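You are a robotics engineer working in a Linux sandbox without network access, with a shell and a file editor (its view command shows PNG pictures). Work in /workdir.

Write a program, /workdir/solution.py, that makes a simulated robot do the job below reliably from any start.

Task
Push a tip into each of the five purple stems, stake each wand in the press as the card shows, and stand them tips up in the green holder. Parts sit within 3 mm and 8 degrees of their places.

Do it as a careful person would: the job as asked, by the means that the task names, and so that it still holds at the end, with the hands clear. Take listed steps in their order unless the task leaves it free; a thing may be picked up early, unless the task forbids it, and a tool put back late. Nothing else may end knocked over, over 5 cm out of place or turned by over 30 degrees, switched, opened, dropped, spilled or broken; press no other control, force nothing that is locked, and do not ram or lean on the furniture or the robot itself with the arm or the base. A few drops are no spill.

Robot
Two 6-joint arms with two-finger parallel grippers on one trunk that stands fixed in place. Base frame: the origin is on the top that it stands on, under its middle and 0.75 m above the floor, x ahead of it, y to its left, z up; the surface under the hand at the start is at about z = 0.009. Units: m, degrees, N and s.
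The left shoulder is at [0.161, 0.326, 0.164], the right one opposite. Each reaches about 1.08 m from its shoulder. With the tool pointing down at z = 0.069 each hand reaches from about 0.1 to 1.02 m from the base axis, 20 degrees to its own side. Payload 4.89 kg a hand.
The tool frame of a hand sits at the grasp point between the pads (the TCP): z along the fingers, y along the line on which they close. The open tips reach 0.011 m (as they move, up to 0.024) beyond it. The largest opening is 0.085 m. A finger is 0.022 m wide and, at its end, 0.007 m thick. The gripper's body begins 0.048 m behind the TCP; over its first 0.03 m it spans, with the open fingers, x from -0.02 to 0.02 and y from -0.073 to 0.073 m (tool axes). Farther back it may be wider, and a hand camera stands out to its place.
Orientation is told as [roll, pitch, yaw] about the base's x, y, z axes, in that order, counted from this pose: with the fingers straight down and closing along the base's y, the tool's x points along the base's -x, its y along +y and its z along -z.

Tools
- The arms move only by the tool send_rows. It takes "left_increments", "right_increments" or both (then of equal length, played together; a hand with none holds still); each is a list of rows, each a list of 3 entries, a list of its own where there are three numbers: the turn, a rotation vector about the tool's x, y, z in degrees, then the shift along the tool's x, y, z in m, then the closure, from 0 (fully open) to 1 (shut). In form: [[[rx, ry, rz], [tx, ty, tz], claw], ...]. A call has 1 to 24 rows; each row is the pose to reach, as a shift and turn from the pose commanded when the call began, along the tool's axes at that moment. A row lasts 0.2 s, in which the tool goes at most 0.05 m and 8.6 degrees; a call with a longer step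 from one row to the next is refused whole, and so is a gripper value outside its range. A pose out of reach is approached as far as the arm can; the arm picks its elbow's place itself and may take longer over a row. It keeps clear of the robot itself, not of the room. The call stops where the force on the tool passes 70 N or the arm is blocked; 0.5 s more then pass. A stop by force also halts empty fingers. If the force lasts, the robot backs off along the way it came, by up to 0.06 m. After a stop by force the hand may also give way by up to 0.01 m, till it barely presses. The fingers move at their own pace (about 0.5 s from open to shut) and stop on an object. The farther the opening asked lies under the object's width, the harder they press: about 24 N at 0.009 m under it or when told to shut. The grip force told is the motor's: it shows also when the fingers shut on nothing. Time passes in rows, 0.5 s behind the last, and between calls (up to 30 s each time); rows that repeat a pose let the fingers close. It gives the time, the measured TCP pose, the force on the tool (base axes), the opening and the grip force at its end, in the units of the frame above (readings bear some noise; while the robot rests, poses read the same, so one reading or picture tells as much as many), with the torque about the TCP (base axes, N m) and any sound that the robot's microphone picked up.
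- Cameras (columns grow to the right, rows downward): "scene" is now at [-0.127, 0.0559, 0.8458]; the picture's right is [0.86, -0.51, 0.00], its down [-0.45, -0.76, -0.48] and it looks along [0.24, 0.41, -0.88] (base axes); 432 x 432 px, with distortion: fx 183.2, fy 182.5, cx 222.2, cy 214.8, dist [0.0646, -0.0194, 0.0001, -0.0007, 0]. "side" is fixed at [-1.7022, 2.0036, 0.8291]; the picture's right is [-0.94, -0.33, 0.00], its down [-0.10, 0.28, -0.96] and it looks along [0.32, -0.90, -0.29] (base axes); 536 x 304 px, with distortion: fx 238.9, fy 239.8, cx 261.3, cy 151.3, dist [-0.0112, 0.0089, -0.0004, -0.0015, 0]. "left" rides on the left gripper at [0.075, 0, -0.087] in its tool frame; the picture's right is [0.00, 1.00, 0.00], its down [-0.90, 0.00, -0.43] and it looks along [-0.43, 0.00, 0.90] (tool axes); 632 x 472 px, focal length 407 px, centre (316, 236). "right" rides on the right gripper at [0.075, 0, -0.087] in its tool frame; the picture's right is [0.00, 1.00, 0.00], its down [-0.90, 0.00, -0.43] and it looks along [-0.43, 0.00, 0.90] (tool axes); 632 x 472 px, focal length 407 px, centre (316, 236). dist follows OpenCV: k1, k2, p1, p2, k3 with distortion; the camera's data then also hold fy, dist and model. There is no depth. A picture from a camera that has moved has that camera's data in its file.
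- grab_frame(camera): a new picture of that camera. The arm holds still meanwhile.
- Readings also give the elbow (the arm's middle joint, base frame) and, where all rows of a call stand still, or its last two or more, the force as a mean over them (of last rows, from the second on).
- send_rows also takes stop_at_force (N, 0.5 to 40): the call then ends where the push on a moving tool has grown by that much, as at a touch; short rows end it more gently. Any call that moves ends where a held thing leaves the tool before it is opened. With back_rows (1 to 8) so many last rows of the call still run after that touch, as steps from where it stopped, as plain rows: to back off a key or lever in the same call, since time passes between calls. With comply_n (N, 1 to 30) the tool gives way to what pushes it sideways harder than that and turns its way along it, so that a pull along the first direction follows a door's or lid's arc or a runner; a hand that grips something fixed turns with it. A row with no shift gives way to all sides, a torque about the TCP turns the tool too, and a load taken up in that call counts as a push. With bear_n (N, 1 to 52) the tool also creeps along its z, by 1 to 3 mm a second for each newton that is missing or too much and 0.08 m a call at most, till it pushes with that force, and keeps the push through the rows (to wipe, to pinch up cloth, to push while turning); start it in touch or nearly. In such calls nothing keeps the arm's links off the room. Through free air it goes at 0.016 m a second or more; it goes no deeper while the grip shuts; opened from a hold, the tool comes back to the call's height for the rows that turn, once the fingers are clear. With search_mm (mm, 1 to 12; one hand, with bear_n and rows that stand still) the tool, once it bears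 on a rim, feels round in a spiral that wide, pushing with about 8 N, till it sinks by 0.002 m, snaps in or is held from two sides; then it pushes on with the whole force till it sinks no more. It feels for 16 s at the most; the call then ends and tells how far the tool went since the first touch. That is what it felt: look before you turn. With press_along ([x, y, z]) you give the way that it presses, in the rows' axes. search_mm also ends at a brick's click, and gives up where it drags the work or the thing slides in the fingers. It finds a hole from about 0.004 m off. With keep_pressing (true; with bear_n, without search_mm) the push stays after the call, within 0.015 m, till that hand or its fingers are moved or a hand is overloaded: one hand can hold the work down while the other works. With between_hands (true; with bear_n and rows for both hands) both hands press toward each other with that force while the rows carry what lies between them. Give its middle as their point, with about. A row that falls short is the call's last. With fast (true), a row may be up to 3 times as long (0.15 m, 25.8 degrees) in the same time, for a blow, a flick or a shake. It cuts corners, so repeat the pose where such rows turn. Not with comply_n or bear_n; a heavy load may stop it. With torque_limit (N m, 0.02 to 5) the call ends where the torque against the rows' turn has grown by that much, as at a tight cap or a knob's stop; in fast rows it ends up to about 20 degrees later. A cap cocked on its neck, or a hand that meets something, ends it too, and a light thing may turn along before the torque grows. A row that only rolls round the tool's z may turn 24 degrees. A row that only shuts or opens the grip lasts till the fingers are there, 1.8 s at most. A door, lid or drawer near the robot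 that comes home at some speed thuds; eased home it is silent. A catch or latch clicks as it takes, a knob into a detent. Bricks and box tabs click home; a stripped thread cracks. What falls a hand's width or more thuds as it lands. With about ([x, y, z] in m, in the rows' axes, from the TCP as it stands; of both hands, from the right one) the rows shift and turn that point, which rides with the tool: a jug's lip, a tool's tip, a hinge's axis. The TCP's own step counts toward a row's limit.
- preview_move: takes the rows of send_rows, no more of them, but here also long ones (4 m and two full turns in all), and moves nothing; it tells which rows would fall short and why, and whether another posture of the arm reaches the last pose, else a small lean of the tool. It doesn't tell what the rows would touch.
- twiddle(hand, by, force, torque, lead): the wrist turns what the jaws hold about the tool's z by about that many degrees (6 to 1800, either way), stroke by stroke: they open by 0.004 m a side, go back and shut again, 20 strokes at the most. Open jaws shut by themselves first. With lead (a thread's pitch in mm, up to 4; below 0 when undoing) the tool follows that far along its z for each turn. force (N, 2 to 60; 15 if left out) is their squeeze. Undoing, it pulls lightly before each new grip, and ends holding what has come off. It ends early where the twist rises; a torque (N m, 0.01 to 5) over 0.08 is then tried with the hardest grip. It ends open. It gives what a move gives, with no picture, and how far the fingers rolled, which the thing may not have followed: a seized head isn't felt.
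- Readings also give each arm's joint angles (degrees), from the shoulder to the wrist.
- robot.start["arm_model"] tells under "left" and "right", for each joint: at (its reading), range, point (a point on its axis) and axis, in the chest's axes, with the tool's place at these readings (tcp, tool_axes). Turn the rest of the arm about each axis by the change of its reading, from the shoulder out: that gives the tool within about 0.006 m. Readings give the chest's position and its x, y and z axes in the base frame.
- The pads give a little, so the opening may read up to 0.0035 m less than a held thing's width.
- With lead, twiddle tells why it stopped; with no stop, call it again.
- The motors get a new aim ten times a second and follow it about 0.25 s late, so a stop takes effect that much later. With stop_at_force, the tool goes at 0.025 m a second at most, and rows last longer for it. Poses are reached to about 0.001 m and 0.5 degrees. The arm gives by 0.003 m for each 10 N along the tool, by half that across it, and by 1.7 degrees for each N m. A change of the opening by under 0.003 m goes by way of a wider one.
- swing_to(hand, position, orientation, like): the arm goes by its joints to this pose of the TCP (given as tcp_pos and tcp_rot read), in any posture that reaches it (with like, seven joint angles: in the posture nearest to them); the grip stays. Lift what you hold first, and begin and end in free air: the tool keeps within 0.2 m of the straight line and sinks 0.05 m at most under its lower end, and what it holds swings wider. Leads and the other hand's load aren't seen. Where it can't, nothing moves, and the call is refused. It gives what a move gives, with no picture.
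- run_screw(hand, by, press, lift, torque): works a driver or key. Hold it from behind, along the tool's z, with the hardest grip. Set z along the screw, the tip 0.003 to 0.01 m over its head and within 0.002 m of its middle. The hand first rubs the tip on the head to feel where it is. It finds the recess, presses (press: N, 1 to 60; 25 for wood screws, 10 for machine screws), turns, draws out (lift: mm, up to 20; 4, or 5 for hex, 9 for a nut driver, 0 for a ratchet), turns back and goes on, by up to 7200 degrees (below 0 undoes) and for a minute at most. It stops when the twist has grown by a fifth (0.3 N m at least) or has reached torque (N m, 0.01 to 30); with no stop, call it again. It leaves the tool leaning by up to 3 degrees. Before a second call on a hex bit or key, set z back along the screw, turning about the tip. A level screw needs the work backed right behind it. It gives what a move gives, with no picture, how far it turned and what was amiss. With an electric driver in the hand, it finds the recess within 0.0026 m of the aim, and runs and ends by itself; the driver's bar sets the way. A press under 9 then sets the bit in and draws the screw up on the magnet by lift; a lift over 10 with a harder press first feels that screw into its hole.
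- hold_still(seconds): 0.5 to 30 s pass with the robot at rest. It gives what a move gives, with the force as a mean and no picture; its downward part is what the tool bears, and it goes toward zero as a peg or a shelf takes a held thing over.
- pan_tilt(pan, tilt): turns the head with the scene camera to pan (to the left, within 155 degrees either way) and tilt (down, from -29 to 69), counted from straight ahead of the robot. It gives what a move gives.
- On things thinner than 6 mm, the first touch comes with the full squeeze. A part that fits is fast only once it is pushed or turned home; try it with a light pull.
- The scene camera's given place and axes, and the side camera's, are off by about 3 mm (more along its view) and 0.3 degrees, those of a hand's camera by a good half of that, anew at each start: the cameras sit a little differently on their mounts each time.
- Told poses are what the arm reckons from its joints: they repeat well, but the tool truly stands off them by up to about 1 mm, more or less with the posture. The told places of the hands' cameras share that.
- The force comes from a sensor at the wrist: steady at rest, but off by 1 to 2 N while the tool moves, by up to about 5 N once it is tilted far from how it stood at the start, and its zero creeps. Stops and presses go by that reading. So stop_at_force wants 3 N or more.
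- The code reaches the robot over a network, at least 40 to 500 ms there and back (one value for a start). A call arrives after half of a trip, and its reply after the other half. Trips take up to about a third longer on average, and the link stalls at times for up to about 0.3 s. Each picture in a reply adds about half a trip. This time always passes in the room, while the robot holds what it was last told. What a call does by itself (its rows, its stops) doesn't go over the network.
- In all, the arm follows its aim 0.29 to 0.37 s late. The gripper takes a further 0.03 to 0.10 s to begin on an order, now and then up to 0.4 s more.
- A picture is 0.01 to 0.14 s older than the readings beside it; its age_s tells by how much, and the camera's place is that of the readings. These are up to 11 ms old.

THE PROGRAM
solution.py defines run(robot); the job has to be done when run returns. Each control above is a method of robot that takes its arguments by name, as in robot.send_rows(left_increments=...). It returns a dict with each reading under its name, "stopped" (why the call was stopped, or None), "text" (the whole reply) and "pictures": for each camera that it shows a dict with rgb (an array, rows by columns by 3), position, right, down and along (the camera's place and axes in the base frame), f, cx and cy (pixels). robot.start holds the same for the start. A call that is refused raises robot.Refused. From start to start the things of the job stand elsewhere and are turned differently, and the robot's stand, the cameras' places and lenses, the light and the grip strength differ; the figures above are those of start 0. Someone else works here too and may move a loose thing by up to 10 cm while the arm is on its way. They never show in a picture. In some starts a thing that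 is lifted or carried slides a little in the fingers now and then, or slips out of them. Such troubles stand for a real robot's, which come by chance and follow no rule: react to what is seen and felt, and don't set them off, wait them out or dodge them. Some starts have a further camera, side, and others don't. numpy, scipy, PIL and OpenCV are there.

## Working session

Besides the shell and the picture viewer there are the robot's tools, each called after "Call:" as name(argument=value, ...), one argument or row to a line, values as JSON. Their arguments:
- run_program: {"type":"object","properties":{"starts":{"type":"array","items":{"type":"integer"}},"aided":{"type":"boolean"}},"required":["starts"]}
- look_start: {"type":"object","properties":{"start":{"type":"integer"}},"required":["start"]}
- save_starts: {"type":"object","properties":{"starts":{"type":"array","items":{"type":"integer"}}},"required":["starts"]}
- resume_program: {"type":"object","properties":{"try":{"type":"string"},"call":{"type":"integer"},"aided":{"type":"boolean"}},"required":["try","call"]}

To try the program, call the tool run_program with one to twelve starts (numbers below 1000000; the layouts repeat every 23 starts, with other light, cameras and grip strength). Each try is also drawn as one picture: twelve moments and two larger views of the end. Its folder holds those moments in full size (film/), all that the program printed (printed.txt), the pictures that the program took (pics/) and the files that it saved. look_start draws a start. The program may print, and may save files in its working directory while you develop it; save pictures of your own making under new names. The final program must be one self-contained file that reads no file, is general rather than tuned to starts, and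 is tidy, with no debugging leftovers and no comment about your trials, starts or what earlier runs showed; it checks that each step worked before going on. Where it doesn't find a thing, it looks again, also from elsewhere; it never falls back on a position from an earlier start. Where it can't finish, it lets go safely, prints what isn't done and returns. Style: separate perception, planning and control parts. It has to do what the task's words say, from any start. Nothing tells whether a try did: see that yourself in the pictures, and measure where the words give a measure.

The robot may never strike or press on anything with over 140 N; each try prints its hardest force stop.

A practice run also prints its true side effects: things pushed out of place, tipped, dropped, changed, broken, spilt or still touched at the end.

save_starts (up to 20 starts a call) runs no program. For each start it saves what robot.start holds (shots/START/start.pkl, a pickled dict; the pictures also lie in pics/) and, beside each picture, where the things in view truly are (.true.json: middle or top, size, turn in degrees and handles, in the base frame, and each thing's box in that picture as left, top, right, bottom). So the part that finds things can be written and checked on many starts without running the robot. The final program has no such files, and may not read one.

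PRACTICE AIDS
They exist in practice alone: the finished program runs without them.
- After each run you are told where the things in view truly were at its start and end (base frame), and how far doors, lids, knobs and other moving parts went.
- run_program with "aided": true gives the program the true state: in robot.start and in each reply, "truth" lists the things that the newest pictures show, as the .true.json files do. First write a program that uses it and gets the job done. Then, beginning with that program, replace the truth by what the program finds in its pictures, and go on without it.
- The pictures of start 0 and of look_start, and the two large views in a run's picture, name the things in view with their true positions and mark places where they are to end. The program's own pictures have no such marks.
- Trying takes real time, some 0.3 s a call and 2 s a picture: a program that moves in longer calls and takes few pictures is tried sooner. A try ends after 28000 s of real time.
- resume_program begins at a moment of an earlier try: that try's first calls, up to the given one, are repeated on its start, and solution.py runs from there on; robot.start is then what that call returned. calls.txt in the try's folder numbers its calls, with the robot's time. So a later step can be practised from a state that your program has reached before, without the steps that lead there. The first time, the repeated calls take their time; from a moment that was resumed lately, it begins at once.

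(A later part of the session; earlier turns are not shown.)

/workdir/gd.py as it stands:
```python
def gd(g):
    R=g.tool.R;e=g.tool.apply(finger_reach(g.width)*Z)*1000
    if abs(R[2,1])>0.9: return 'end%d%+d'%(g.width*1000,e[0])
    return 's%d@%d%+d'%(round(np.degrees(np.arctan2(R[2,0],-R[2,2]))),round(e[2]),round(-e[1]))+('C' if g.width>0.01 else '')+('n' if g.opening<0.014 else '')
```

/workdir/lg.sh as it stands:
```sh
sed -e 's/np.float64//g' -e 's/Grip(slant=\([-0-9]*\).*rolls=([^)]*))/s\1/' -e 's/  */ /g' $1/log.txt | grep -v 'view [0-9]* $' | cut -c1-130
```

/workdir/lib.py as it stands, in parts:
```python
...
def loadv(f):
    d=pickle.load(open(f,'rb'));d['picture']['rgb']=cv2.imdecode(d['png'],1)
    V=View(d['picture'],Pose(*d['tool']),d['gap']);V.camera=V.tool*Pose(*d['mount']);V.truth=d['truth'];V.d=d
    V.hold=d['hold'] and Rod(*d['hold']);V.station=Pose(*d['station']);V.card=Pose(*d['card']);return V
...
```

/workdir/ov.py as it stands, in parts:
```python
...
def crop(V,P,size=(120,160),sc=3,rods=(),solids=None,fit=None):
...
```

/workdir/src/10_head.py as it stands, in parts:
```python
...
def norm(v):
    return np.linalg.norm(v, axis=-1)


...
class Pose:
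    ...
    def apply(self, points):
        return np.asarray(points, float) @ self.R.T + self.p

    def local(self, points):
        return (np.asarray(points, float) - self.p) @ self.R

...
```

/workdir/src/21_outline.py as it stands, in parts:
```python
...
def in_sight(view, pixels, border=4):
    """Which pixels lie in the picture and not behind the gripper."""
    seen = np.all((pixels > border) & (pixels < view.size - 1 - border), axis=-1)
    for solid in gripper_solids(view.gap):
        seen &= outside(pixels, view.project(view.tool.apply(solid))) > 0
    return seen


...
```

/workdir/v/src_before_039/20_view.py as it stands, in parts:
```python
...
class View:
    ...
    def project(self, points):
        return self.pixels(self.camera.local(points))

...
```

```bash
cd /workdir && cat lib.py ov.py; cat src/22_parts.py
```

```text
import glob,re,pickle,time
exec(''.join(open(f).read() for f in sorted(glob.glob('/workdir/src/*.py'))))
def log(*a): pass
np.set_printoptions(precision=4,suppress=True,linewidth=170)
def loadviews(f):
    out={}
    for v in pickle.load(open(f,'rb')):
        V=View(v['picture'],Pose(*v['tool']),v['gap']);V.told=V.camera;V.camera=V.tool*CAMERA_MOUNT;V.truth=v.get('truth');out[v['name']]=V
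    return out
def calib(V):
    vs=[V[k] for k in 'abcde'];S=sight_station(vs[:2])
    m,rack,sup=calibrate(vs,S*Pose(RACK_Y['yellow']*Y,np.eye(3)),2)
    V['g'].camera=V['g'].tool*m
    g,_=fit_fixture([V['g']],'green',rack*Pose(-0.57*Y,np.eye(3)),(0.006,0.001,0.0002,0.3),(20,10,4,2))
    y=unit((rack.p-g.p)*(1,1,0));rack=Pose(rack.p*(1,1,0),np.c_[np.cross(y,Z),y,Z])
    m,rack,sup=calibrate(vs,rack,0.02)
    for v in V.values(): v.camera=v.tool*m
    return m,rack
def loadv(f):
    d=pickle.load(open(f,'rb'));d['picture']['rgb']=cv2.imdecode(d['png'],1)
    V=View(d['picture'],Pose(*d['tool']),d['gap']);V.camera=V.tool*Pose(*d['mount']);V.truth=d['truth'];V.d=d
    V.hold=d['hold'] and Rod(*d['hold']);V.station=Pose(*d['station']);V.card=Pose(*d['card']);return V
def loadw(V):
    A=ArmModel(pickle.load(open('/workdir/shots/0/start.pkl','rb'))['arm_model']['left'],np.array([0,0,0.164]))
    W=World(A,V.station,V.d['body']);W.card=V.card
    W.stems=[Part(Rod(*p[0]),*p[1:]) for p in V.d['stems']];W.tips=[Part(Rod(*p[0]),*p[1:]) for p in V.d['tips']];return W
exec(open('/workdir/gd.py').read())
from lib import *
def crop(V,P,size=(120,160),sc=3,rods=(),solids=None,fit=None):
    c=V.project(np.array(P));im=cv2.getRectSubPix(V.rgb[:,:,::-1].copy(),size,tuple(c))
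    im=cv2.resize(im,None,fx=sc,fy=sc,interpolation=cv2.INTER_CUBIC)
    to=lambda p:tuple(np.round((p-c+(np.array(size)-1)/2+0.5)*sc-0.5).astype(int).tolist())
    for r in rods:
        for p in outline(V,solids or STEM_SOLIDS,V.camera.inverse()*rod_frame(r))[1]: cv2.circle(im,to(p),1,(0,255,0),-1)
    if fit:
        for p,t in zip(fit[0][0][2],fit[2]):
            if t>0: cv2.circle(im,to(p),1,(0,0,255),-1)
    return im[::-1,::-1]
def wire(V,P,size=(300,240),sc=2,draw=True):
    c=V.project(np.array(P));im=cv2.getRectSubPix(V.rgb[:,:,::-1].copy(),size,tuple(c));im=cv2.resize(im,None,fx=sc,fy=sc,interpolation=cv2.INTER_CUBIC)
    to=lambda p:tuple(np.round((V.project(p)-c+(np.array(size)-1)/2+0.5)*sc-0.5).clip(-9999,9999).astype(int).tolist())
    ob=Obstacles(V.station,V.card)
    for b in ob.boxes if draw else []:
        if np.ptp(b[2:4])>0.5: continue
        C=lattice(b[0:2],b[2:4],b[4:6])
        for i,j in itertools.combinations(range(8),2):
            if (C[i]!=C[j]).sum()==1 and min(V.camera.local(V.station.apply(C[[i,j]]))[:,2])>0.02: cv2.line(im,to(V.station.apply(C[i])),to(V.station.apply(C[j])),(0,255,0),1)
    for a,b in zip(ob.capsules.starts,ob.capsules.ends) if draw else []: cv2.line(im,to(a),to(b),(0,0,255),1)
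    return im
def showing(r,P,n=3,lo=0):
    out=[]
    for f in sorted(glob.glob('/workdir/runs/%s/v*.pkl'%r)):
        if int(f[-7:-4])<lo: continue
        V=loadv(f);px=V.project(np.array([P]))
        if in_sight(V,px,50)[0] and V.gap>0.07: out.append((norm(V.camera.p-P),f,V))
    return [v for _,f,v in sorted(out,key=lambda x:x[0])[:n]]
STEM_SOLIDS = [np.r_[drum(CAP_R - 0.0007, 0, CAP_LEN), drum(CAP_R, 0.0007, CAP_LEN)],
               drum(SHAFT_R, CAP_LEN, STEM_LEN - 0.0003)]
STEM_CORE = np.r_[drum(0.7 * CAP_R, 0.003, CAP_LEN - 0.002)[::6], np.outer(np.linspace(0.027, 0.051, 12), Z)]
STEM_ENDS = np.array([0, STEM_LEN])


def directions(count):
    """Unit vectors spread evenly over the sphere."""
    heights = np.linspace(-1, 1, count)
    return np.array([np.sqrt(1 - z * z) * heading(137.508 * k) + z * Z for k, z in enumerate(heights)])


def nudged(rod, values):
    """The rod shifted, and turned about a point near its middle."""
    pivot = rod.at(0.02)
    return Rod(rod.foot - pivot, rod.axis).moved(Pose.of(values).shifted(pivot))


def fit_stem(views, rod, spread, shown, reaches=(8, 4, 2.5, 2)):
    """The stem near this rod, and its fit."""
    fit = fit_outline(views, "purple", STEM_SOLIDS,
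                      lambda values, view: view.camera.inverse() * rod_frame(nudged(rod, values)), spread, reaches, shown)
    return nudged(rod, fit.values), fit


def uncovered(rod, tipped):
    """Tells which points of a stem are not down in a rack's hole, in the shade at its foot or behind its tip."""
    floor = RACK_TOP + 0.002 if rod.lean < 45 and rod.foot[2] > HOLE_FLOOR / 2 else 0.002
    top = STEM_LEN - 0.001 if tipped else np.inf
    return lambda points: (rod_frame(rod).apply(points)[:, 2] > floor) & (points[:, 2] < top)


def crossing(origins, rays):
    """The point nearest to all rays, and how far it is from the farthest."""
    flat = np.eye(3) - rays[:, :, None] * rays[:, None, :]
    point = np.linalg.solve(flat.sum(0) + 1e-9 * np.eye(3), np.einsum("kij,kj->i", flat, origins))
    return point, norm(np.einsum("kij,kj->ki", flat, point - origins)).max()


class Shadow:
    """What is purple in a view, leaving out the drawings on the card."""

    def __init__(self, view, card):
        self.view = view
        mask = ndimage.binary_closing(view.mask("purple"), iterations=2)
        for patch in blobs(ndimage.binary_fill_holes(mask) & ~mask, 1):
            mask[patch[:, 1], patch[:, 0]] = np.median(view.rgb[patch[:, 1], patch[:, 0]]) < 50
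        self.mask = mask.astype(np.float32)
        self.open = np.zeros(mask.shape, np.uint8)
        self.open[2:-2, 2:-2] = 1
        self.hide(view.tool, gripper_solids(view.gap))
        self.hide(card, [np.array([(share * CARD_RISE[0], y, share * CARD_RISE[1])
                                   for share in np.linspace(0.25, 1, 12)
                                   for y in np.linspace(-CARD_HALF, CARD_HALF, 20)])])

    def hide(self, pose, solids):
        for solid in solids:
            seen = self.view.camera.local(pose.apply(solid))
            pixels = self.view.pixels(seen[seen[:, 2] > 0.01])
            if len(pixels) > 2:
                cv2.fillConvexPoly(self.open, cv2.convexHull(np.round(pixels).astype(np.int32)), 0)

    def caps(self):
        """For each thick spot, the ray to it and how far off it would be if it were a cap."""
        depth = cv2.GaussianBlur(ndimage.distance_transform_edt(self.mask), (0, 0), 1.5)
        spots = np.argwhere((depth > 4) & (depth == ndimage.maximum_filter(depth, 11)))
        return [(self.view.rays(spot[::-1])[0], CAP_R * self.view.focal[0] / (depth[tuple(spot)] + 1)) for spot in spots]

    def votes(self, points):
        """For each point 1 on purple, -1 off it and 0 out of sight."""
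        pixels = self.view.project(points)
        return (2 * sample(self.mask, pixels) - 1) * sample(self.open, pixels)

    def vote(self, rod):
        return self.votes(rod_frame(rod).apply(STEM_CORE)).mean()


def guess_stems(shadows):
    """Rods where two views agree on a cap, each pointing the way that is most purple."""
    caps = [(shadow.view.camera.p, *cap) for shadow in shadows for cap in shadow.caps()]
    ways = directions(700)
    for pair in itertools.combinations(caps, 2):
        origins, rays, ranges = (np.array(part) for part in zip(*pair))
        if norm(origins[0] - origins[1]) < 0.03:
            continue
        middle, miss = crossing(origins, rays)
        sizes = norm(middle - origins) / ranges
        if miss < 0.003 and 0 < middle[2] < 0.12 and sizes.min() > 0.55 and sizes.max() < 1.7:
            shafts = middle + ways[:, None] * np.linspace(0.014, 0.041, 10)[:, None]
            scores = sum(shadow.votes(shafts).mean(1) for shadow in shadows)
            axis = ways[np.argmax(np.where(shafts[:, -1, 2] > -0.002, scores, -np.inf))]
            yield Rod(middle - CAP_LEN / 2 * axis, axis)


def parallax(views, point):
    """The widest angle between the lines of sight to the point."""
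    return max((angle_between(point - a.camera.p, point - b.camera.p) for a in views for b in views), default=0)


def resting_poses(rod):
    """Poses with the cap near this rod's in which a stem stands or lies flat on the bench, the plate or a rack."""
    cap = rod.at(CAP_LEN / 2)
    for level, (axis, height) in itertools.product(LEVELS, ((Z, CAP_LEN / 2), (unit(rod.axis * (1, 1, 0)), CAP_R))):
        if abs(cap[2] - level - height) < 0.007 and angle_between(axis, rod.axis) < 50:
            yield Rod(np.r_[cap[:2], level + height] - CAP_LEN / 2 * axis, axis)


def likeliest_stem(views, guess, tipped):
    """The stem near the guess that fits the views best, rather one at rest than a leaning one; and its support."""
    rod, _ = fit_stem(views, guess, (0.003,) * 3 + (10,) * 3, uncovered(guess, tipped), (8, 4))
    rod, fit = fit_stem(views, rod, (0.003,) * 3 + (10,) * 3, uncovered(rod, tipped), (6, 3, 2))
    results = [(rod, fit.support() - 0.06)]
    for resting in resting_poses(rod):
        resting, fit = fit_stem(views, resting, (0.003, 0.003, 0.0003, 0, 0, 5), uncovered(resting, tipped), (8, 5, 3, 2))
        results.append((resting, fit.support()))
    return max(results, key=lambda result: result[1])


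def find_stems(views, card, tipped):
    """Every stem that at least two of the views show, however it stands or lies."""
    shadows = [Shadow(view, card) for view in views]

    def votes(rod):
        return np.array([shadow.vote(rod) for shadow in shadows])

    def showing(rod, least):
        return list(itertools.compress(views, votes(rod) > least))

    stems = []
    for guess in sorted(guess_stems(shadows), key=lambda rod: -np.maximum(votes(rod), 0).sum()):
        if len(showing(guess, 0.1)) < 2:
            continue
        rod, support = likeliest_stem(showing(guess, 0), guess, tipped)
        log("   stem?", rod.foot.round(4), rod.axis.round(2), round(support, 2), votes(rod).round(1))  # dev
        if support > (0.48 if votes(rod).sum() > 1 else 0.7) and parallax(showing(rod, 0.2), rod.foot) > 15:
            stems.append(rod)
            for shadow in shadows:
                shadow.hide(rod_frame(rod), STEM_SOLIDS)
    return stems


def refit_stem(view, rod, tipped):
    """The stem as this one view shows it, if it is still within a few millimetres of the rod; else None."""
    sight = unit(rod.at(CAP_LEN) - view.camera.p)
    sideways = unit(np.cross(sight, Z))
    ways = np.array([sideways, np.cross(sideways, sight if sight[2] > -0.45 else Z)])

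    def moved(values):
        return nudged(rod, np.r_[values[:2] @ ways, values[2] * Z])

    fit = fit_outline([view], "purple", STEM_SOLIDS, lambda values, _: view.camera.inverse() * rod_frame(moved(values)),
                      (0.001, 0.001, 2), (9, 6, 4, 2.5, 2), uncovered(rod, tipped))
    supports = fit.support(), fit.support(CAP_LEN + 0.001, unseen=1), fit.support(STEM_LEN - 0.001, unseen=1)
    log("   refit", ((moved(fit.values).foot - rod.foot) * 1000).round(2), np.round(supports, 2), len(fit.points))  # dev
    return moved(fit.values) if supports[0] > 0.68 and min(supports) > 0.35 and len(fit.points) > 20 else None


def fit_held_stem(view, hold, tipped):
    """How the stem sits in the tool's frame, and whether it has slid from where it was gripped."""
    view = view.from_tool()

    def fitted(rod, slide, twist):
        def lit(points):
            x, y, z = np.abs(rod_frame(rod).apply(points)).T
            clear = (x > PAD_HALF + 0.001) | (y < view.gap / 2 - 0.003) | (z > finger_reach(view.gap) + 0.001)
            return clear & (points[:, 2] < STEM_LEN - 0.001 * tipped)

        found, fit = fit_stem([view], rod, (slide, 0.0005, slide, 0.3, twist, 0.3), lit, (5, 3, 2))
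        return found, fit.error() + 15 * norm(found.foot - hold.foot)

    unmoved, error = fitted(hold, 0.0001, 0.1)
    slides = lattice(np.arange(-0.009, 0.007, 0.003), (0, 0.006, 0.012), (0, -15, 15)) if error > 1.5 else ()
    slid, least = min((fitted(nudged(hold, (x, 0, z, 0, twist, 0)), 0.002, 3) for x, z, twist in slides),
                      key=lambda result: result[1], default=(hold, error))
    log("   held", round(error, 2), round(least, 2), ((slid.foot - hold.foot) * 1000).round(1), round(angle_between(slid.axis, hold.axis), 1))  # dev
    if least < min(1.5, error - 0.9) and max(norm(slid.at(STEM_ENDS) - hold.at(STEM_ENDS))) > 0.003:
        return slid, True
    return (unmoved if error < 1.5 else hold), False


TIP_PROFILE = [(0.0021, SHANK_LEN), (0.0026, 0.011), (HEAD_R, 0.015), (0.0023, 0.021), (0.0012, TIP_LEN - 0.0004)]
TIP_SOLIDS = [drum(SHANK_R, 0.0002, SHANK_LEN), np.concatenate([drum(radius, z, z) for radius, z in TIP_PROFILE])]


def fit_tip(views, rod, spread, floor=-1.0, reaches=(4, 2.5, 2)):
    fit = fit_outline(views, "white", TIP_SOLIDS,
                      lambda values, view: view.camera.inverse() * rod_frame(nudged(rod, values)),
                      spread, reaches, lambda points: rod_frame(rod).apply(points)[:, 2] > floor)
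    return nudged(rod, fit.values), fit


def streaks(view):
    """For each small bright streak, the rays to its two ends."""
    white = view.strength("white")
    above = cv2.morphologyEx(white, cv2.MORPH_TOPHAT, cv2.getStructuringElement(cv2.MORPH_ELLIPSE, (15, 15)))
    peak = cv2.dilate(above, np.ones((7, 7)))
    found = []
    for patch in blobs((above > 0.1 * white + 4) & (above > 0.45 * peak), 25):
        spreads, ways = np.linalg.eigh(np.cov(patch.T))
        along = (patch - patch.mean(0)) @ ways[:, 1]
        if spreads[1] > 4 * spreads[0] > 2 and np.ptp(along) < 80:
            found.append(view.rays(patch.mean(0) + np.outer([along.min(), along.max()], ways[:, 1])))
    return found


def guess_tips(views):
    """Rods where two views agree on a bright streak of a tip's length."""
    sights = [(view.camera.p, streaks(view)) for view in views]
    for (first, some), (second, others) in itertools.combinations(sights, 2):
        for one, other, order in itertools.product(some, others, (1, -1)):
            if abs(unit(np.cross(one.sum(0), other.sum(0))) @ (first - second)) > 0.003:
                continue
            ends, misses = zip(*(crossing(np.array([first, second]), np.array(rays)) for rays in zip(one, other[::order])))
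            middle, axis = np.mean(ends, axis=0), unit(ends[1] - ends[0])
            if max(misses) < 0.003 and 0.019 < norm(ends[1] - ends[0]) < 0.032 and -0.002 < middle[2] < 0.09:
                yield Rod(middle - TIP_LEN / 2 * axis, axis)


def bright_width(views, rod, lengths):
    """How wide the bright streak along the rod is at these lengths."""
    widths = []
    for view in views:
        points = rod.at(np.asarray(lengths))
        pixels = view.project(points)
        metre = 1000 * (view.project(points + 0.001 * unit(np.cross(rod.axis, points - view.camera.p))) - pixels)
        edges = [find_edges(view.strength("white"), pixels + side * 0.0016 * metre, side * unit(metre), 3)[0] for side in (1, -1)]
        widths += list((0.0032 + sum(edges) / norm(metre))[in_sight(view, pixels)])
    return np.median(widths) if widths else np.inf


def shank_first(views, rod):
    """The rod or its reverse, whichever has the thinner end at its foot."""
    rods = (rod, Rod(rod.at(TIP_LEN), -rod.axis))
    log("   ends", [round(1000 * bright_width(views, rod, np.linspace(0.003, 0.005, 5)), 2) for rod in rods])  # dev
    return min(rods, key=lambda rod: bright_width(views, rod, np.linspace(0.003, 0.005, 5)))


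def settled_tip(views, rod):
    """The tip laid flat, if it lies on the bench, the press's plate or a rack."""
    middle, axis = rod.at(TIP_LEN / 2), unit(rod.axis * (1, 1, 0))
    for level in HEAD_R + np.array(LEVELS):
        if abs(rod.axis[2]) < 0.17 and abs(middle[2] - level) < 0.002:
            flat = Rod(np.r_[middle[:2], level] - TIP_LEN / 2 * axis, axis)
            return fit_tip(views, flat, (0.001, 0.001, 0, 0, 0, 3))[0]
    return rod


def find_tips(views, known):
    """Every loose tip that at least two of the views show, away from the known capsules."""
    tips, taken = [], list(known)
    for guess in guess_tips(views):
        if Capsules(taken).distance(guess.at([TIP_LEN / 2]))[0] < 0.001:
            continue
        rod, fit = fit_tip(views, guess, (0.002,) * 3 + (8,) * 3)
        if fit.support() > 0.7:
            rod, fit = fit_tip(views, shank_first(views, rod), (0.001,) * 3 + (4,) * 3)
            log("   tip?", rod.at(0.014).round(4), rod.axis.round(2), round(fit.support(), 2))  # dev
            taken += part_capsules(rod, TIP_LEN)
            tips += [settled_tip(views, rod)] if fit.support() > 0.8 else []
    return tips


def find_card(views, station):
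    """The card's pose from the red line along its foot, or None."""
    usual = station * Pose(np.r_[CARD_FOOT, 0], np.eye(3))
    pixels = [(view, np.argwhere(view.mask("red"))[:, ::-1]) for view in views]
    points = usual.local(np.concatenate([np.zeros((0, 3))] + [
        view.on_level(some, CARD_LINE[2]) for view, some in pixels if len(some)]))
    points = points[(np.abs(points[:, 0]) < 0.12) & (np.abs(points[:, 1]) < CARD_HALF + 0.1)]
    if len(points) < 100:
        return None
    bands = []
    for angle in np.arange(-30, 30.1, 0.5):
        counts, edges = np.histogram(points @ heading(angle), np.arange(-0.2, 0.2, 0.001))
        counts = ndimage.gaussian_filter1d(counts.astype(float), 2)
        bands.append((counts.max(), angle, edges[np.argmax(counts)]))
    _, angle, far = max(bands)
    spans = np.sort(points[np.abs(points @ heading(angle) - far) < 0.004] @ heading(angle + 90))
    line = max(np.split(spans, np.nonzero(np.diff(spans) > 0.015)[0] + 1), key=len)
    if np.ptp(line) < 0.08:
        return None
    end = spans[spans < line[0] + 2 * CARD_LINE[1]][-3]
    return usual * level_pose((0, 0, 0, angle)) * Pose(np.r_[far - CARD_LINE[0], end - CARD_LINE[1], 0], np.eye(3))
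```

```bash
cd /workdir && for s in 2 5 8 9 7 3; do echo == $s; ./lg.sh runs/039_start$s | grep 'at stop\|batch=\| stop ' | paste - - - | cut -c1-200; done; ls runs/039_start7 | head -100 | tr '\n' ' '
```

```text
== 2
 540.1 stop False [ 0.41 0.68 -0.1 ] [ 0.3 -0.6 -0.4]	 543.6 at stop [ 0.09 -2.05 -0. ] 2.0	 552.6 view 240 batch=0.0027 right=0.0049 left =0.0049
 625.1 stop False [ 0.76 0.53 -0.16] [-0.2 -1.4 -0.3]	 628.6 at stop [ 0.26 2.22 -0. ] 2.0	 637.2 view 279 batch=0.0027 right=0.0049 left =0.0049
 712.6 stop False [ 0.65 -0.41 0.04] [-0.9 -1.4 -0.4]	 716.1 at stop [-0.36 -1.21 -0. ] 0.8	 725.0 view 319 batch=0.0028 right=0.0049 left =0.0049
 799.0 stop False [ 0.98 0.38 -0.08] [-0.6 -1.5 -1.1]	 802.5 at stop [ 0.13 -1.94 -0. ] 1.8	 811.3 view 359 batch=0.0028 right=0.0049 left =0.0049
== 5
 572.4 stop False [ 0.4 0.25 -0.4 ] [-2.8 -1.8 0.1]	 575.9 at stop [ 0.22 -1.31 -0. ] 1.0	 584.8 view 270 batch=0.0026 right=0.0049 left =0.0049
 655.6 stop False [0.64 0.18 0.05] [-3.3 -1.1 0. ]	 659.1 at stop [ 0.13 1.69 -0. ] 1.3	 668.3 view 308 batch=0.0027 right=0.0049 left =0.0049
 739.6 stop False [0.22 0.13 0.27] [-2.8 -1.7 -0.4]	 743.1 at stop [ 0.22 2.11 -0. ] 2.0	 751.9 view 346 batch=0.0026 right=0.0049 left =0.0049
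 872.8 stop False [ 0.7 -0.39 0.08] [-2. -2.1 0.7]	 876.3 at stop [-0.05 0.1 -0. ] 0.6	 885.5 view 405 batch=0.0027 right=0.0047 left =0.0047
 959.9 stop False [ 0.55 -0.39 -0.34] [-1. -0.9 -0.3]	 963.4 at stop [ 0.26 -0.09 -0. ] 0.1	 972.5 view 445 batch=0.0026 right=0.0049 left =0.0049
== 8
 473.0 stop False [ 0.92 0.19 -0.35] [-2.5 -1.1 1.4]	 476.5 at stop [ 0.48 2.37 -0. ] 2.2	 485.9 view 233 batch=0.0026 right=0.0049 left =0.0049
 556.6 stop False [ 0.7 0.2 -0.23] [-2.1 -0.6 0.9]	 560.2 at stop [ 0.5 1.35 -0. ] 1.0	 569.4 view 272 batch=0.0026 right=0.0049 left =0.0049
 642.6 stop False [ 0.3 0.05 -0.09] [-1.6 -1. 1.9]	 646.2 at stop [ 0.45 -0.04 -0. ] 0.4	 655.2 view 312 batch=0.0026 right=0.0047 left =0.0047
 746.5 stop False [ 0.4 0.67 -0.13] [-0.9 -0.5 1.5]	 750.4 at stop [ 0.46 0.42 -0. ] 0.1	 759.8 view 361 batch=0.0026 right=0.0049 left =0.0049
 924.8 stop False [0.28 0.52 0.69] [-2.1 2.1 1.4]	 928.4 at stop [ 0.14 -0.53 -0. ] 0.1	 937.6 view 435 batch=0.0026 right=0.0049 left =0.0049
== 9
 371.2 stop False [ 0.55 -0.28 0.05] [-4.5 0.7 -0.3]	 374.6 at stop [-0.14 0.04 -0. ] 0.1	 383.6 view 196 batch=0.0026 right=0.0047 left =0.0047
 454.4 stop False [ 0.29 -0.09 -0.47] [-3.2 -0.5 0.4]	 457.8 at stop [ 0.03 0.24 -0. ] 0.0	 466.3 view 236 batch=0.0026 right=0.0049 left =0.0049
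 563.7 stop False [0.07 0.09 0.07] [-4. 1. 0.4]	 567.1 at stop [-0.03 2.79 -0. ] 3.0	 575.5 view 289 batch=0.0027 right=0.006 left =0.006
 692.4 stop False [ 0.23 -0.63 -0.22] [-5.3 0.8 0.3]	 696.2 at stop [-0.04 -0.91 -0. ] 0.3	 704.7 view 355 batch=0.0027 right=0.0049 left =0.0049
 798.7 stop False [ 0.56 -0.16 -0.05] [-3.9 0.1 -0.4]	 802.0 at stop [-0.7 -2.11 -0. ] 1.9	 810.7 view 405 batch=0.0027 right=0.0049 left =0.0049
== 7
 562.1 stop False [ 0.07 -0.32 -0.03] [-2.9 1.1 -0.1]	 565.5 at stop [-0.09 2.26 -0. ] 2.1	 574.1 view 250 batch=0.0027 right=0.0049 left =0.0049
 641.6 stop False [ 0.12 -0.4 -0.2 ] [-2.8 0.6 0.2]	 645.4 at stop [-0.06 1.25 -0. ] 0.6	 653.8 view 289 batch=0.0027 right=0.0049 left =0.0049
 720.6 stop False [-0.01 -0.3 -0.6 ] [-3. 1.1 0.1]	 724.6 at stop [-0.41 -0.88 -0. ] 0.3	 732.7 view 328 batch=0.0026 right=0.006 left =0.006
2400.2 stop False [ 0.13 -0.39 -0.67] [-1.1 1.2 0.2]	2403.6 at stop [-0.06 -0.66 -0. ] 0.6	2412.4 view 894 batch=0.0026 right=0.0049 left =0.0049
== 3
 381.9 stop False [ 0.22 -0.63 -0.13] [-2.7 -0.7 1.2]	 385.4 at stop [-0. 1.25 -0. ] 0.7	 394.4 view 191 batch=0.0027 right=0.0049 left =0.0049
 488.3 stop False [ 0.14 0.07 -0.14] [-3. 0.8 1.4]	 491.9 at stop [-0.05 0.2 -0. ] 1.0	 500.9 view 241 batch=0.0027 right=0.0049 left =0.0049
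 571.7 stop False [ 0.33 0.24 -0.3 ] [-3.1 0.7 1.8]	 575.3 at stop [ 0.09 1.21 -0. ] 0.7	 584.2 view 280 batch=0.0026 right=0.0048 left =0.0048
 652.8 stop False [ 0.55 0.71 -0.69] [-3.3 -0.4 1.3]	 656.4 at stop [-0.55 0.45 -0. ] 1.3	 665.2 view 318 batch=0.0027 right=0.0049 left =0.0049
 739.7 stop False [ 0.15 0.24 -0.33] [-1.7 -0.6 1. ]	 743.2 at stop [ 0.01 2.47 -0. ] 2.5	 751.8 view 358 batch=0.0026 right=0.0049 left =0.0049
calls.txt film film.png log.txt pics printed.txt solution.py trace.txt v006.pkl v009.pkl v011.pkl v013.pkl v016.pkl v018.pkl v021.pkl v027.pkl v032.pkl v034.pkl v040.pkl v045.pkl v047.pkl v053.pkl v058.pkl v060.pkl v066.pkl v071.pkl v073.pkl v079.pkl v084.pkl v093.pkl v096.pkl v109.pkl v112.pkl v125.pkl v131.pkl v147.pkl v149.pkl v152.pkl v161.pkl v164.pkl v172.pkl v174.pkl v176.pkl v178.pkl v180.pkl v182.pkl v185.pkl v188.pkl v191.pkl v194.pkl v196.pkl v199.pkl v202.pkl v204.pkl v207.pkl v209.pkl v212.pkl v215.pkl v217.pkl v219.pkl v221.pkl v223.pkl v225.pkl v227.pkl v231.pkl v238.pkl v240.pkl v246.pkl v250.pkl v254.pkl v261.pkl v266.pkl v269.pkl v276.pkl v278.pkl v285.pkl v289.pkl v293.pkl v300.pkl v305.pkl v308.pkl v315.pkl v317.pkl v324.pkl v328.pkl v332.pkl v334.pkl v336.pkl v338.pkl v340.pkl v344.pkl v347.pkl v350.pkl v353.pkl v356.pkl v358.pkl v361.pkl v364.pkl v366.pkl v369.pkl 
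```

```bash
cd /workdir && cat > a.py <<'E'
from ov import *
ims=[]
for n in (317,323,324,325,328,331,332,333):
    try: V=loadv('runs/039_start7/v%03d.pkl'%n)
    except Exception as e: continue
    print(n,[(t['name'],np.round(V.station.local(t['centre']),4),t.get('tilt')) for t in V.truth if t['name'] in('purple stem','doe foot tip') and abs(t['centre'][1]-0.37)<0.1])
    ims.append(crop(V,V.station.apply((-0.01,0.02,0.045)),(240,240),2))
cv2.imwrite('pics/a.png',np.hstack(ims))
E
python3 a.py
```

```text
317 [('purple stem', array([-0.0257,  0.0141,  0.0655]), 90), ('doe foot tip', array([0.0083, 0.0141, 0.0665]), 90)]
324 [('purple stem', array([-0.0237,  0.0141,  0.0465]), 90), ('doe foot tip', array([0.0113, 0.0141, 0.0465]), 90)]
328 [('purple stem', array([-0.0177,  0.0391,  0.0195]), 90)]
332 [('purple stem', array([-0.0177,  0.0391,  0.0195]), 90)]
```

View /workdir/pics/a.png

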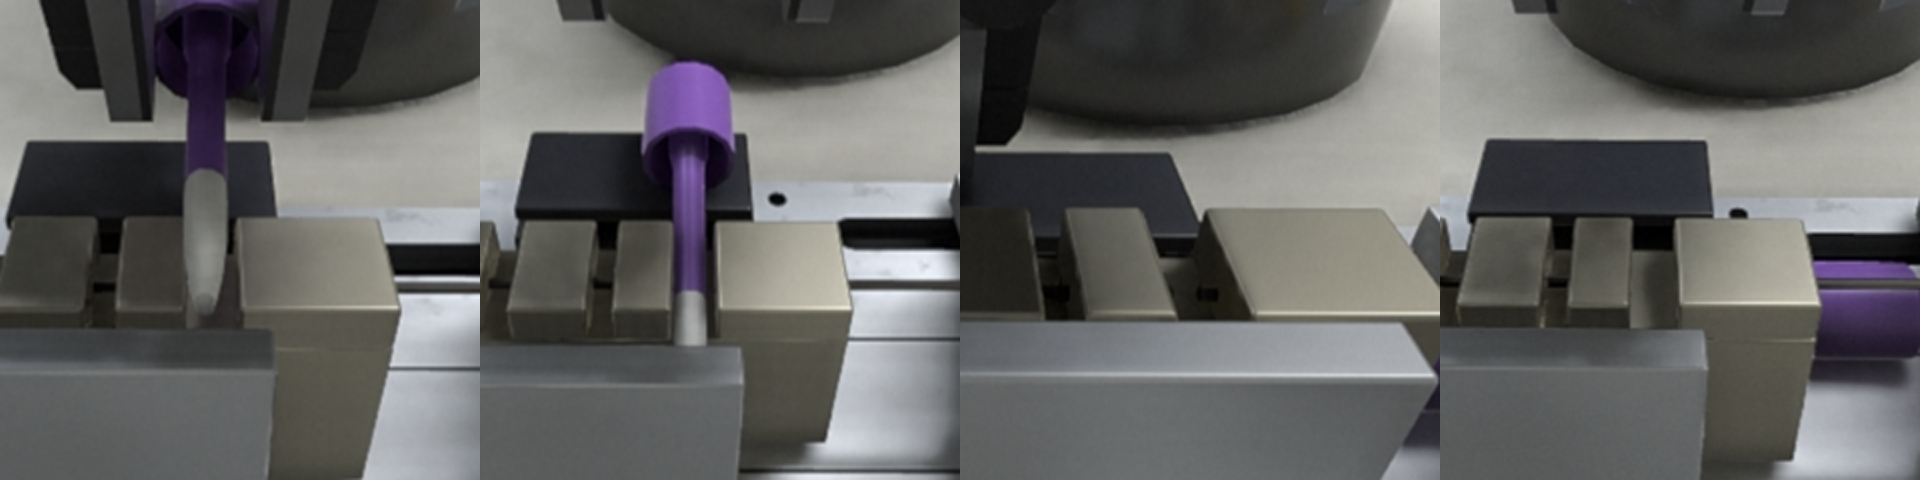

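```bash
cd /workdir && awk '$1>=320 && $1<=331' runs/039_start7/trace.txt; ./lg.sh runs/039_start9 | awk '$1>560 && $1<640' | grep -v line; cat > a.py <<'E'
from ov import *
ims=[]
for n in (285,289,293,294):
    try: V=loadv('runs/039_start9/v%03d.pkl'%n)
    except Exception as e: continue
    print(n,[(t['name'],np.round(V.station.local(t['centre']),4),t.get('tilt')) for t in V.truth if t['name'] in('purple stem','doe foot tip') and abs(t['centre'][1]-0.42)<0.1])
    ims.append(crop(V,V.station.apply((-0.01,0.02,0.045)),(240,240),2))
cv2.imwrite('pics/b.png',np.hstack(ims))
E
python3 a.py
```

```text
320 718.0 9 [227.3 384.8  65.1] [-0.2, -25.0, -179.9] [1.5, 0.7, 0.2] 0.0179 24.5 
321 720.6 9 [230.  384.5  64.5] [-0.2, -25.4, -179.9] [-3.0, 1.1, 0.1] 0.0179 24.5 
322 722.2 1 [229.8 384.5  64.3] [-0.2, -25.4, -179.9] [0.9, 0.9, 0.0] 0.0277 0.1 
323 724.6 7 [230.9 384.9 110.1] [-0.2, -25.5, -179.9] [1.3, 0.8, -0.3] 0.0277 0.1 
325 726.1 1 [230.9 384.9 110. ] [-0.2, -25.5, -179.9] [1.2, 0.8, 0.0] 0.0 20.4 
326 728.9 10 [213.2 357.4  68.6] [-0.2, -25.5, -179.9] [1.1, 0.9, 0.5] 0.0 20.1 
327 732.7 18 [213.1 357.2  60.6] [-0.2, -25.5, -179.9] [0.8, 0.9, 1.9] 0.0 15.0 stopped in row 16 (left hand): the force on the tool changed by as muc heard: click
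329 735.0 7 [213.6 357.2 108. ] [-0.2, -25.3, -179.9] [0.9, 0.6, -0.1] 0.0 20.1 
330 737.7 7 [231.  384.1 107.3] [-0.2, -30.0, -179.7] [0.8, 0.9, 0.0] 0.0 19.7 
331 738.9 1 [231.  384.1 107.3] [-0.2, -30.0, -179.7] [1.1, 0.9, -0.3] 0.0281 0.0 
 560.9 down False [ 0.14 -0.16 -0.04] [-0.1 -0.4 -0.1]
 563.7 stop False [0.07 0.09 0.07] [-4. 1. 0.4]
 567.1 refit [-0.28 3.38 0. ] [0.92 0.87 1. ] 106
 567.1 shift press [-0.25 0.59 0. ] 0.88
 567.1 at stop [-0.03 2.79 -0. ] 3.0
 575.5 strike True [-0.19 -0.96 -2.91] [-1.7 0.6 2.1] heard: click
 575.5 view 289 batch=0.0027 right=0.006 left =0.006
 578.0 pick [-0.051 0.018 0.046] [ 1. -0.05 0. ] s60@20+4C -> [ 0.06 -0.285 0.012] 1.07
 582.1 refit [-0.4 -0.27 0. ] [0.16 0.32 1. ] 101
 584.6 refit [-0.61 -0.51 0. ] [0.14 0.29 1. ] 99
 587.3 refit [-0.46 -0.34 0. ] [0.15 0.31 1. ] 102
 589.9 refit [-0.8 -0.33 0. ] [0.14 0.26 1. ] 87
 592.6 refit [-5.73 -7.56 0. ] [0.9 0.94 1. ] 116
 600.1 gap 0.0185 [-0.08 -1.02 0.15] 21.6
 611.3 view 309 TRUE held off [ 0.9 -0.6 0. ] tilt 2/0
 611.3 held 1.65 1.11 [ 0.7 -0. 10.7] 20.6
 611.3 shift green [-0.58 0.76 0. ] 0.74
 622.8 down True [0.18 0.28 6.87] [-0.2 -0.5 0.6]
 628.5 down True [1.38 0.18 7.27] [-1. -1.4 1. ]
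 634.5 down True [0.39 0.66 7.18] [-0.4 -1.2 0.4]
285 [('purple stem', array([-0.0235,  0.0165,  0.0465]), 90), ('doe foot tip', array([0.0115, 0.0155, 0.0465]), 90)]
289 [('purple stem', array([-0.0305,  0.0125,  0.0465]), 82), ('doe foot tip', array([0.0035, 0.0155, 0.0515]), 82)]
293 [('purple stem', array([-0.0295,  0.0125,  0.0465]), 90), ('doe foot tip', array([0.0045, 0.0155, 0.0465]), 90)]
```

View /workdir/pics/b.png

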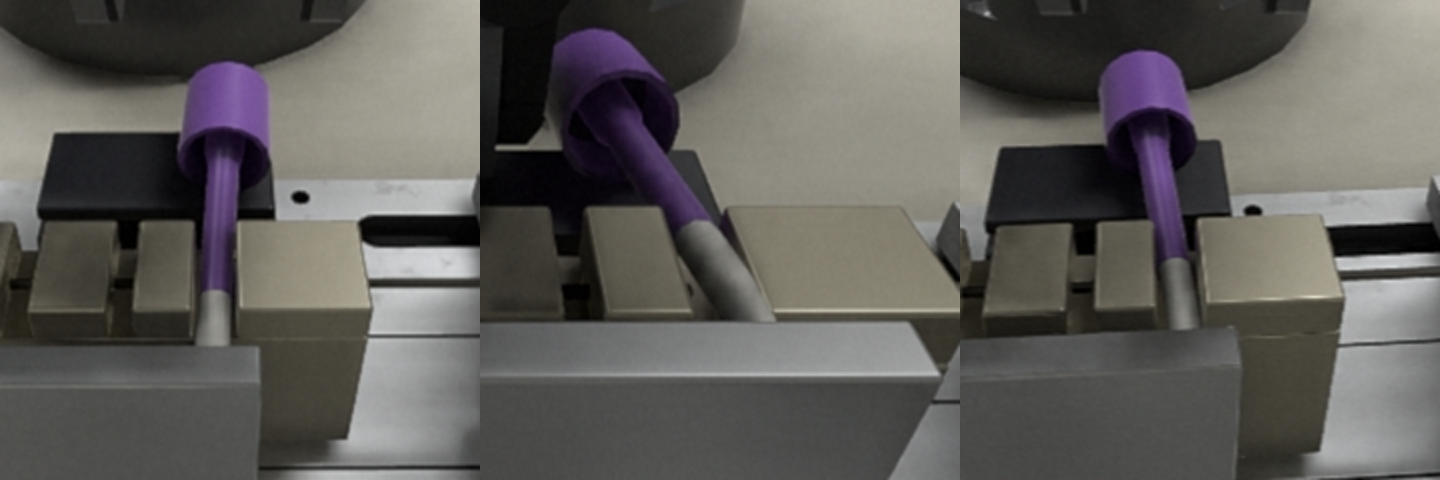

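```bash
cd /workdir && ls pics | head -80 | tr '\n' ' '; cat > a.py <<'E'
from ov import *
best=[]
for f in sorted(glob.glob('runs/039_start7/v*.pkl')):
    V=loadv(f);P=V.card.apply([(0.068,-0.17,0.12),(0.068,0.17,0.12),(0.13,0,0.23),(0.01,0,0.02)])
    if (V.camera.local(P)[:,2]>0.05).all() and in_sight(V,V.project(P),0).sum()>=3: best.append((-in_sight(V,V.project(P),0).sum(),norm(V.camera.p-P.mean(0)),f))
print(sorted(best)[:5])
E
python3 a.py
```

```text
a.png b.png []
```

```bash
cd /workdir && cat > a.py <<'E'
from ov import *
best=[]
import sys
for f in sorted(glob.glob('runs/039_start[79]/v*.pkl')):
    V=loadv(f);P=V.card.apply([(s*0.137,y,s*0.238) for s in np.linspace(0,1,6) for y in np.linspace(-0.18,0.18,8)])
    ok=(V.camera.local(P)[:,2]>0.05)&in_sight(V,V.project(P),0)
    best.append((-ok.sum(),norm(V.camera.p-P.mean(0)),f))
print(sorted(best)[:5])
E
python3 a.py; ls runs | head -30; ls runs/001*/pics runs/002*/pics | head -40
```

```text
[(np.int64(-13), np.float64(0.1469747382692566), 'runs/039_start7/v606.pkl'), (np.int64(-12), np.float64(0.23990002890376835), 'runs/039_start7/v429.pkl'), (np.int64(-12), np.float64(0.2617687833288276), 'runs/039_start9/v176.pkl'), (np.int64(-12), np.float64(0.42939578264072725), 'runs/039_start7/v647.pkl'), (np.int64(-11), np.float64(0.24957568703944896), 'runs/039_start7/v207.pkl')]
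002_start1
004_start2
005_start2
006_start2
007_start2
008_start2
009_start2
010_start2
011_start2
012_start0
012_start2
012_start4
013_start0
014_start0
015_start0
016_start0
017_start0
018_start0
019_start1
019_start10
019_start4
020_start1
020_start10
020_start4
021_start1
022_start1
023_start1
024_start1
025_start1
026_start10
runs/002_start1/pics:
000_left.json
000_left.png
000_right.json
000_right.png
000_scene.json
000_scene.png
000_side.json
000_side.pngls: cannot access 'runs/001*/pics': No such file or directory
```

```bash
cd /workdir && for d in runs/00*; do echo $d $(ls $d/pics | grep png | tr '\n' ' ') $(ls $d | grep png); done; python3 - <<'E'
import cv2,glob,numpy as np
fs=[f for f in sorted(glob.glob('runs/00[24]*/pics/*left.png'))+sorted(glob.glob('runs/00[24]*/pics/*right.png'))][:24]
ims=[cv2.putText(cv2.resize(cv2.imread(f),(316,236)),f[5:8]+f[-13:-4],(5,20),0,0.6,(0,0,255),2) for f in fs]
while len(ims)%6: ims.append(ims[0]*0)
cv2.imwrite('pics/a.png',np.vstack([np.hstack(ims[i:i+6]) for i in range(0,len(ims),6)]))
E
```

```text
runs/002_start1 000_left.png 000_right.png 000_scene.png 000_side.png
runs/004_start2 000_left.png 000_right.png 000_scene.png 000_side.png 005_left.png 008_left.png 010_left.png 012_left.png 015_left.png 017_left.png 020_left.png 022_left.png 026_left.png 028_right.png film.png
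runs/005_start2 000_left.png 000_right.png 000_scene.png 000_side.png 005_left.png 007_left.png 010_left.png 012_left.png 014_left.png 018_left.png 021_right.png 023_right.png 025_right.png 028_right.png 030_right.png film.png
runs/006_start2 000_left.png 000_right.png 000_scene.png 000_side.png 019_left.png 025_left.png 034_left.png 048_left.png film.png
runs/007_start2 000_left.png 000_right.png 000_scene.png 000_side.png 015_left.png 021_left.png 040_left.png 057_left.png film.png
runs/008_start2 058_left.png 060_left.png 062_left.png 067_left.png 071_left.png 076_left.png film.png
runs/009_start2 078_left.png 081_left.png 088_left.png 093_right.png 101_left.png 102_right.png 105_left.png 106_right.png film.png
```

View /workdir/pics/a.png

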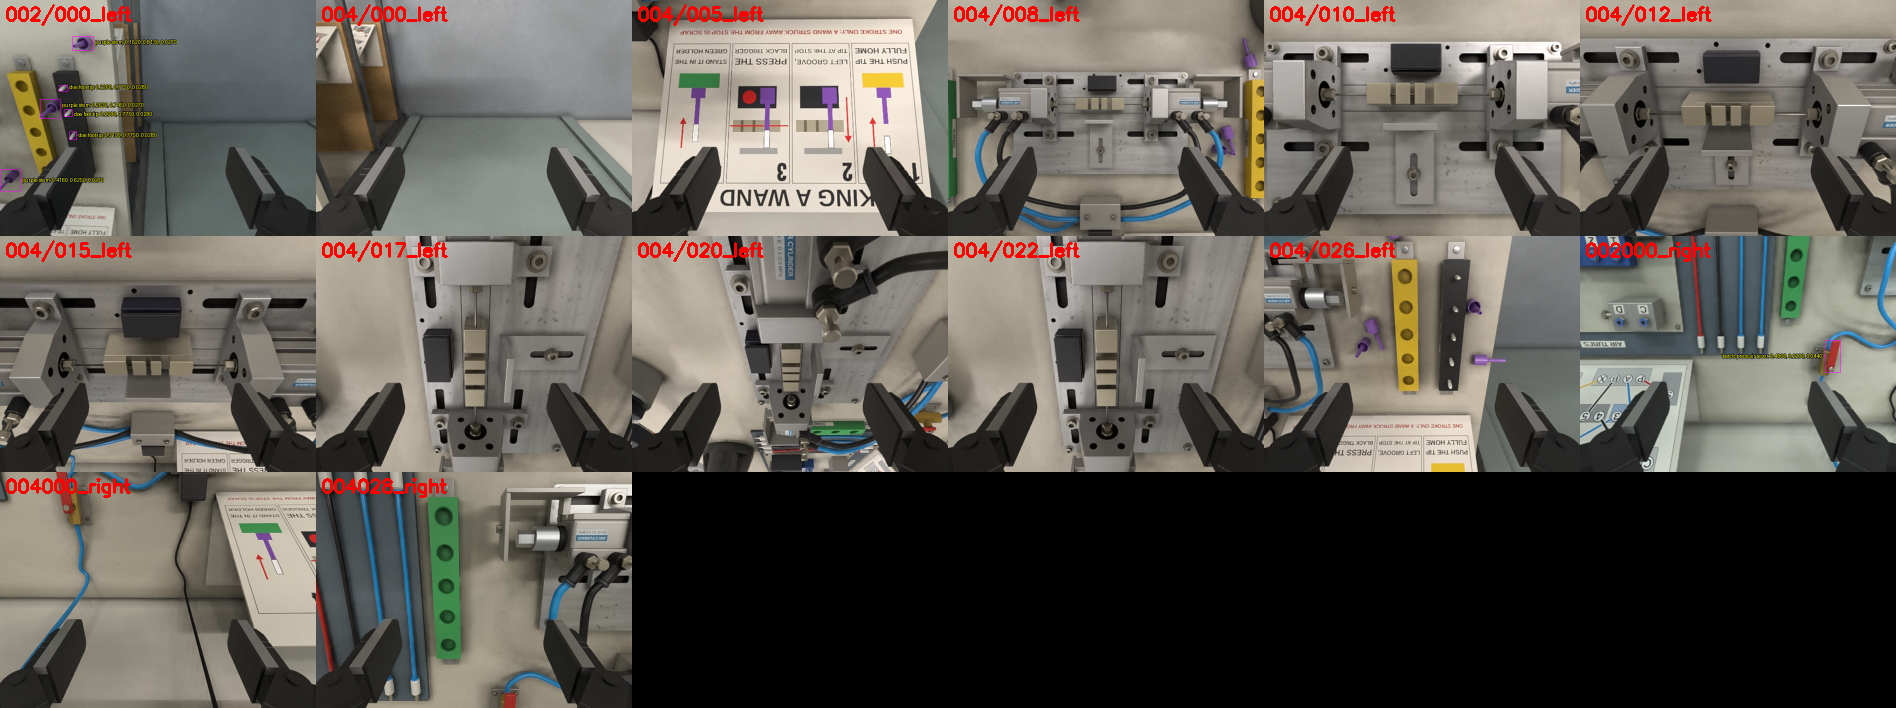

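```bash
cd /workdir && python3 - <<'E'
import cv2,glob,numpy as np
a=cv2.resize(cv2.imread('runs/004_start2/pics/005_left.png')[::-1,::-1],None,fx=1.5,fy=1.5)
fs=['runs/009_start2/pics/%s_right.png'%n for n in ('093','102','106')]
b=np.hstack([cv2.imread(f) for f in fs])
a=np.hstack([a,cv2.resize(cv2.imread('runs/004_start2/pics/015_left.png'),None,fx=1.5,fy=1.5)])
cv2.imwrite('pics/a.png',np.vstack([a,b]))
E
```

```text
(no output)
```

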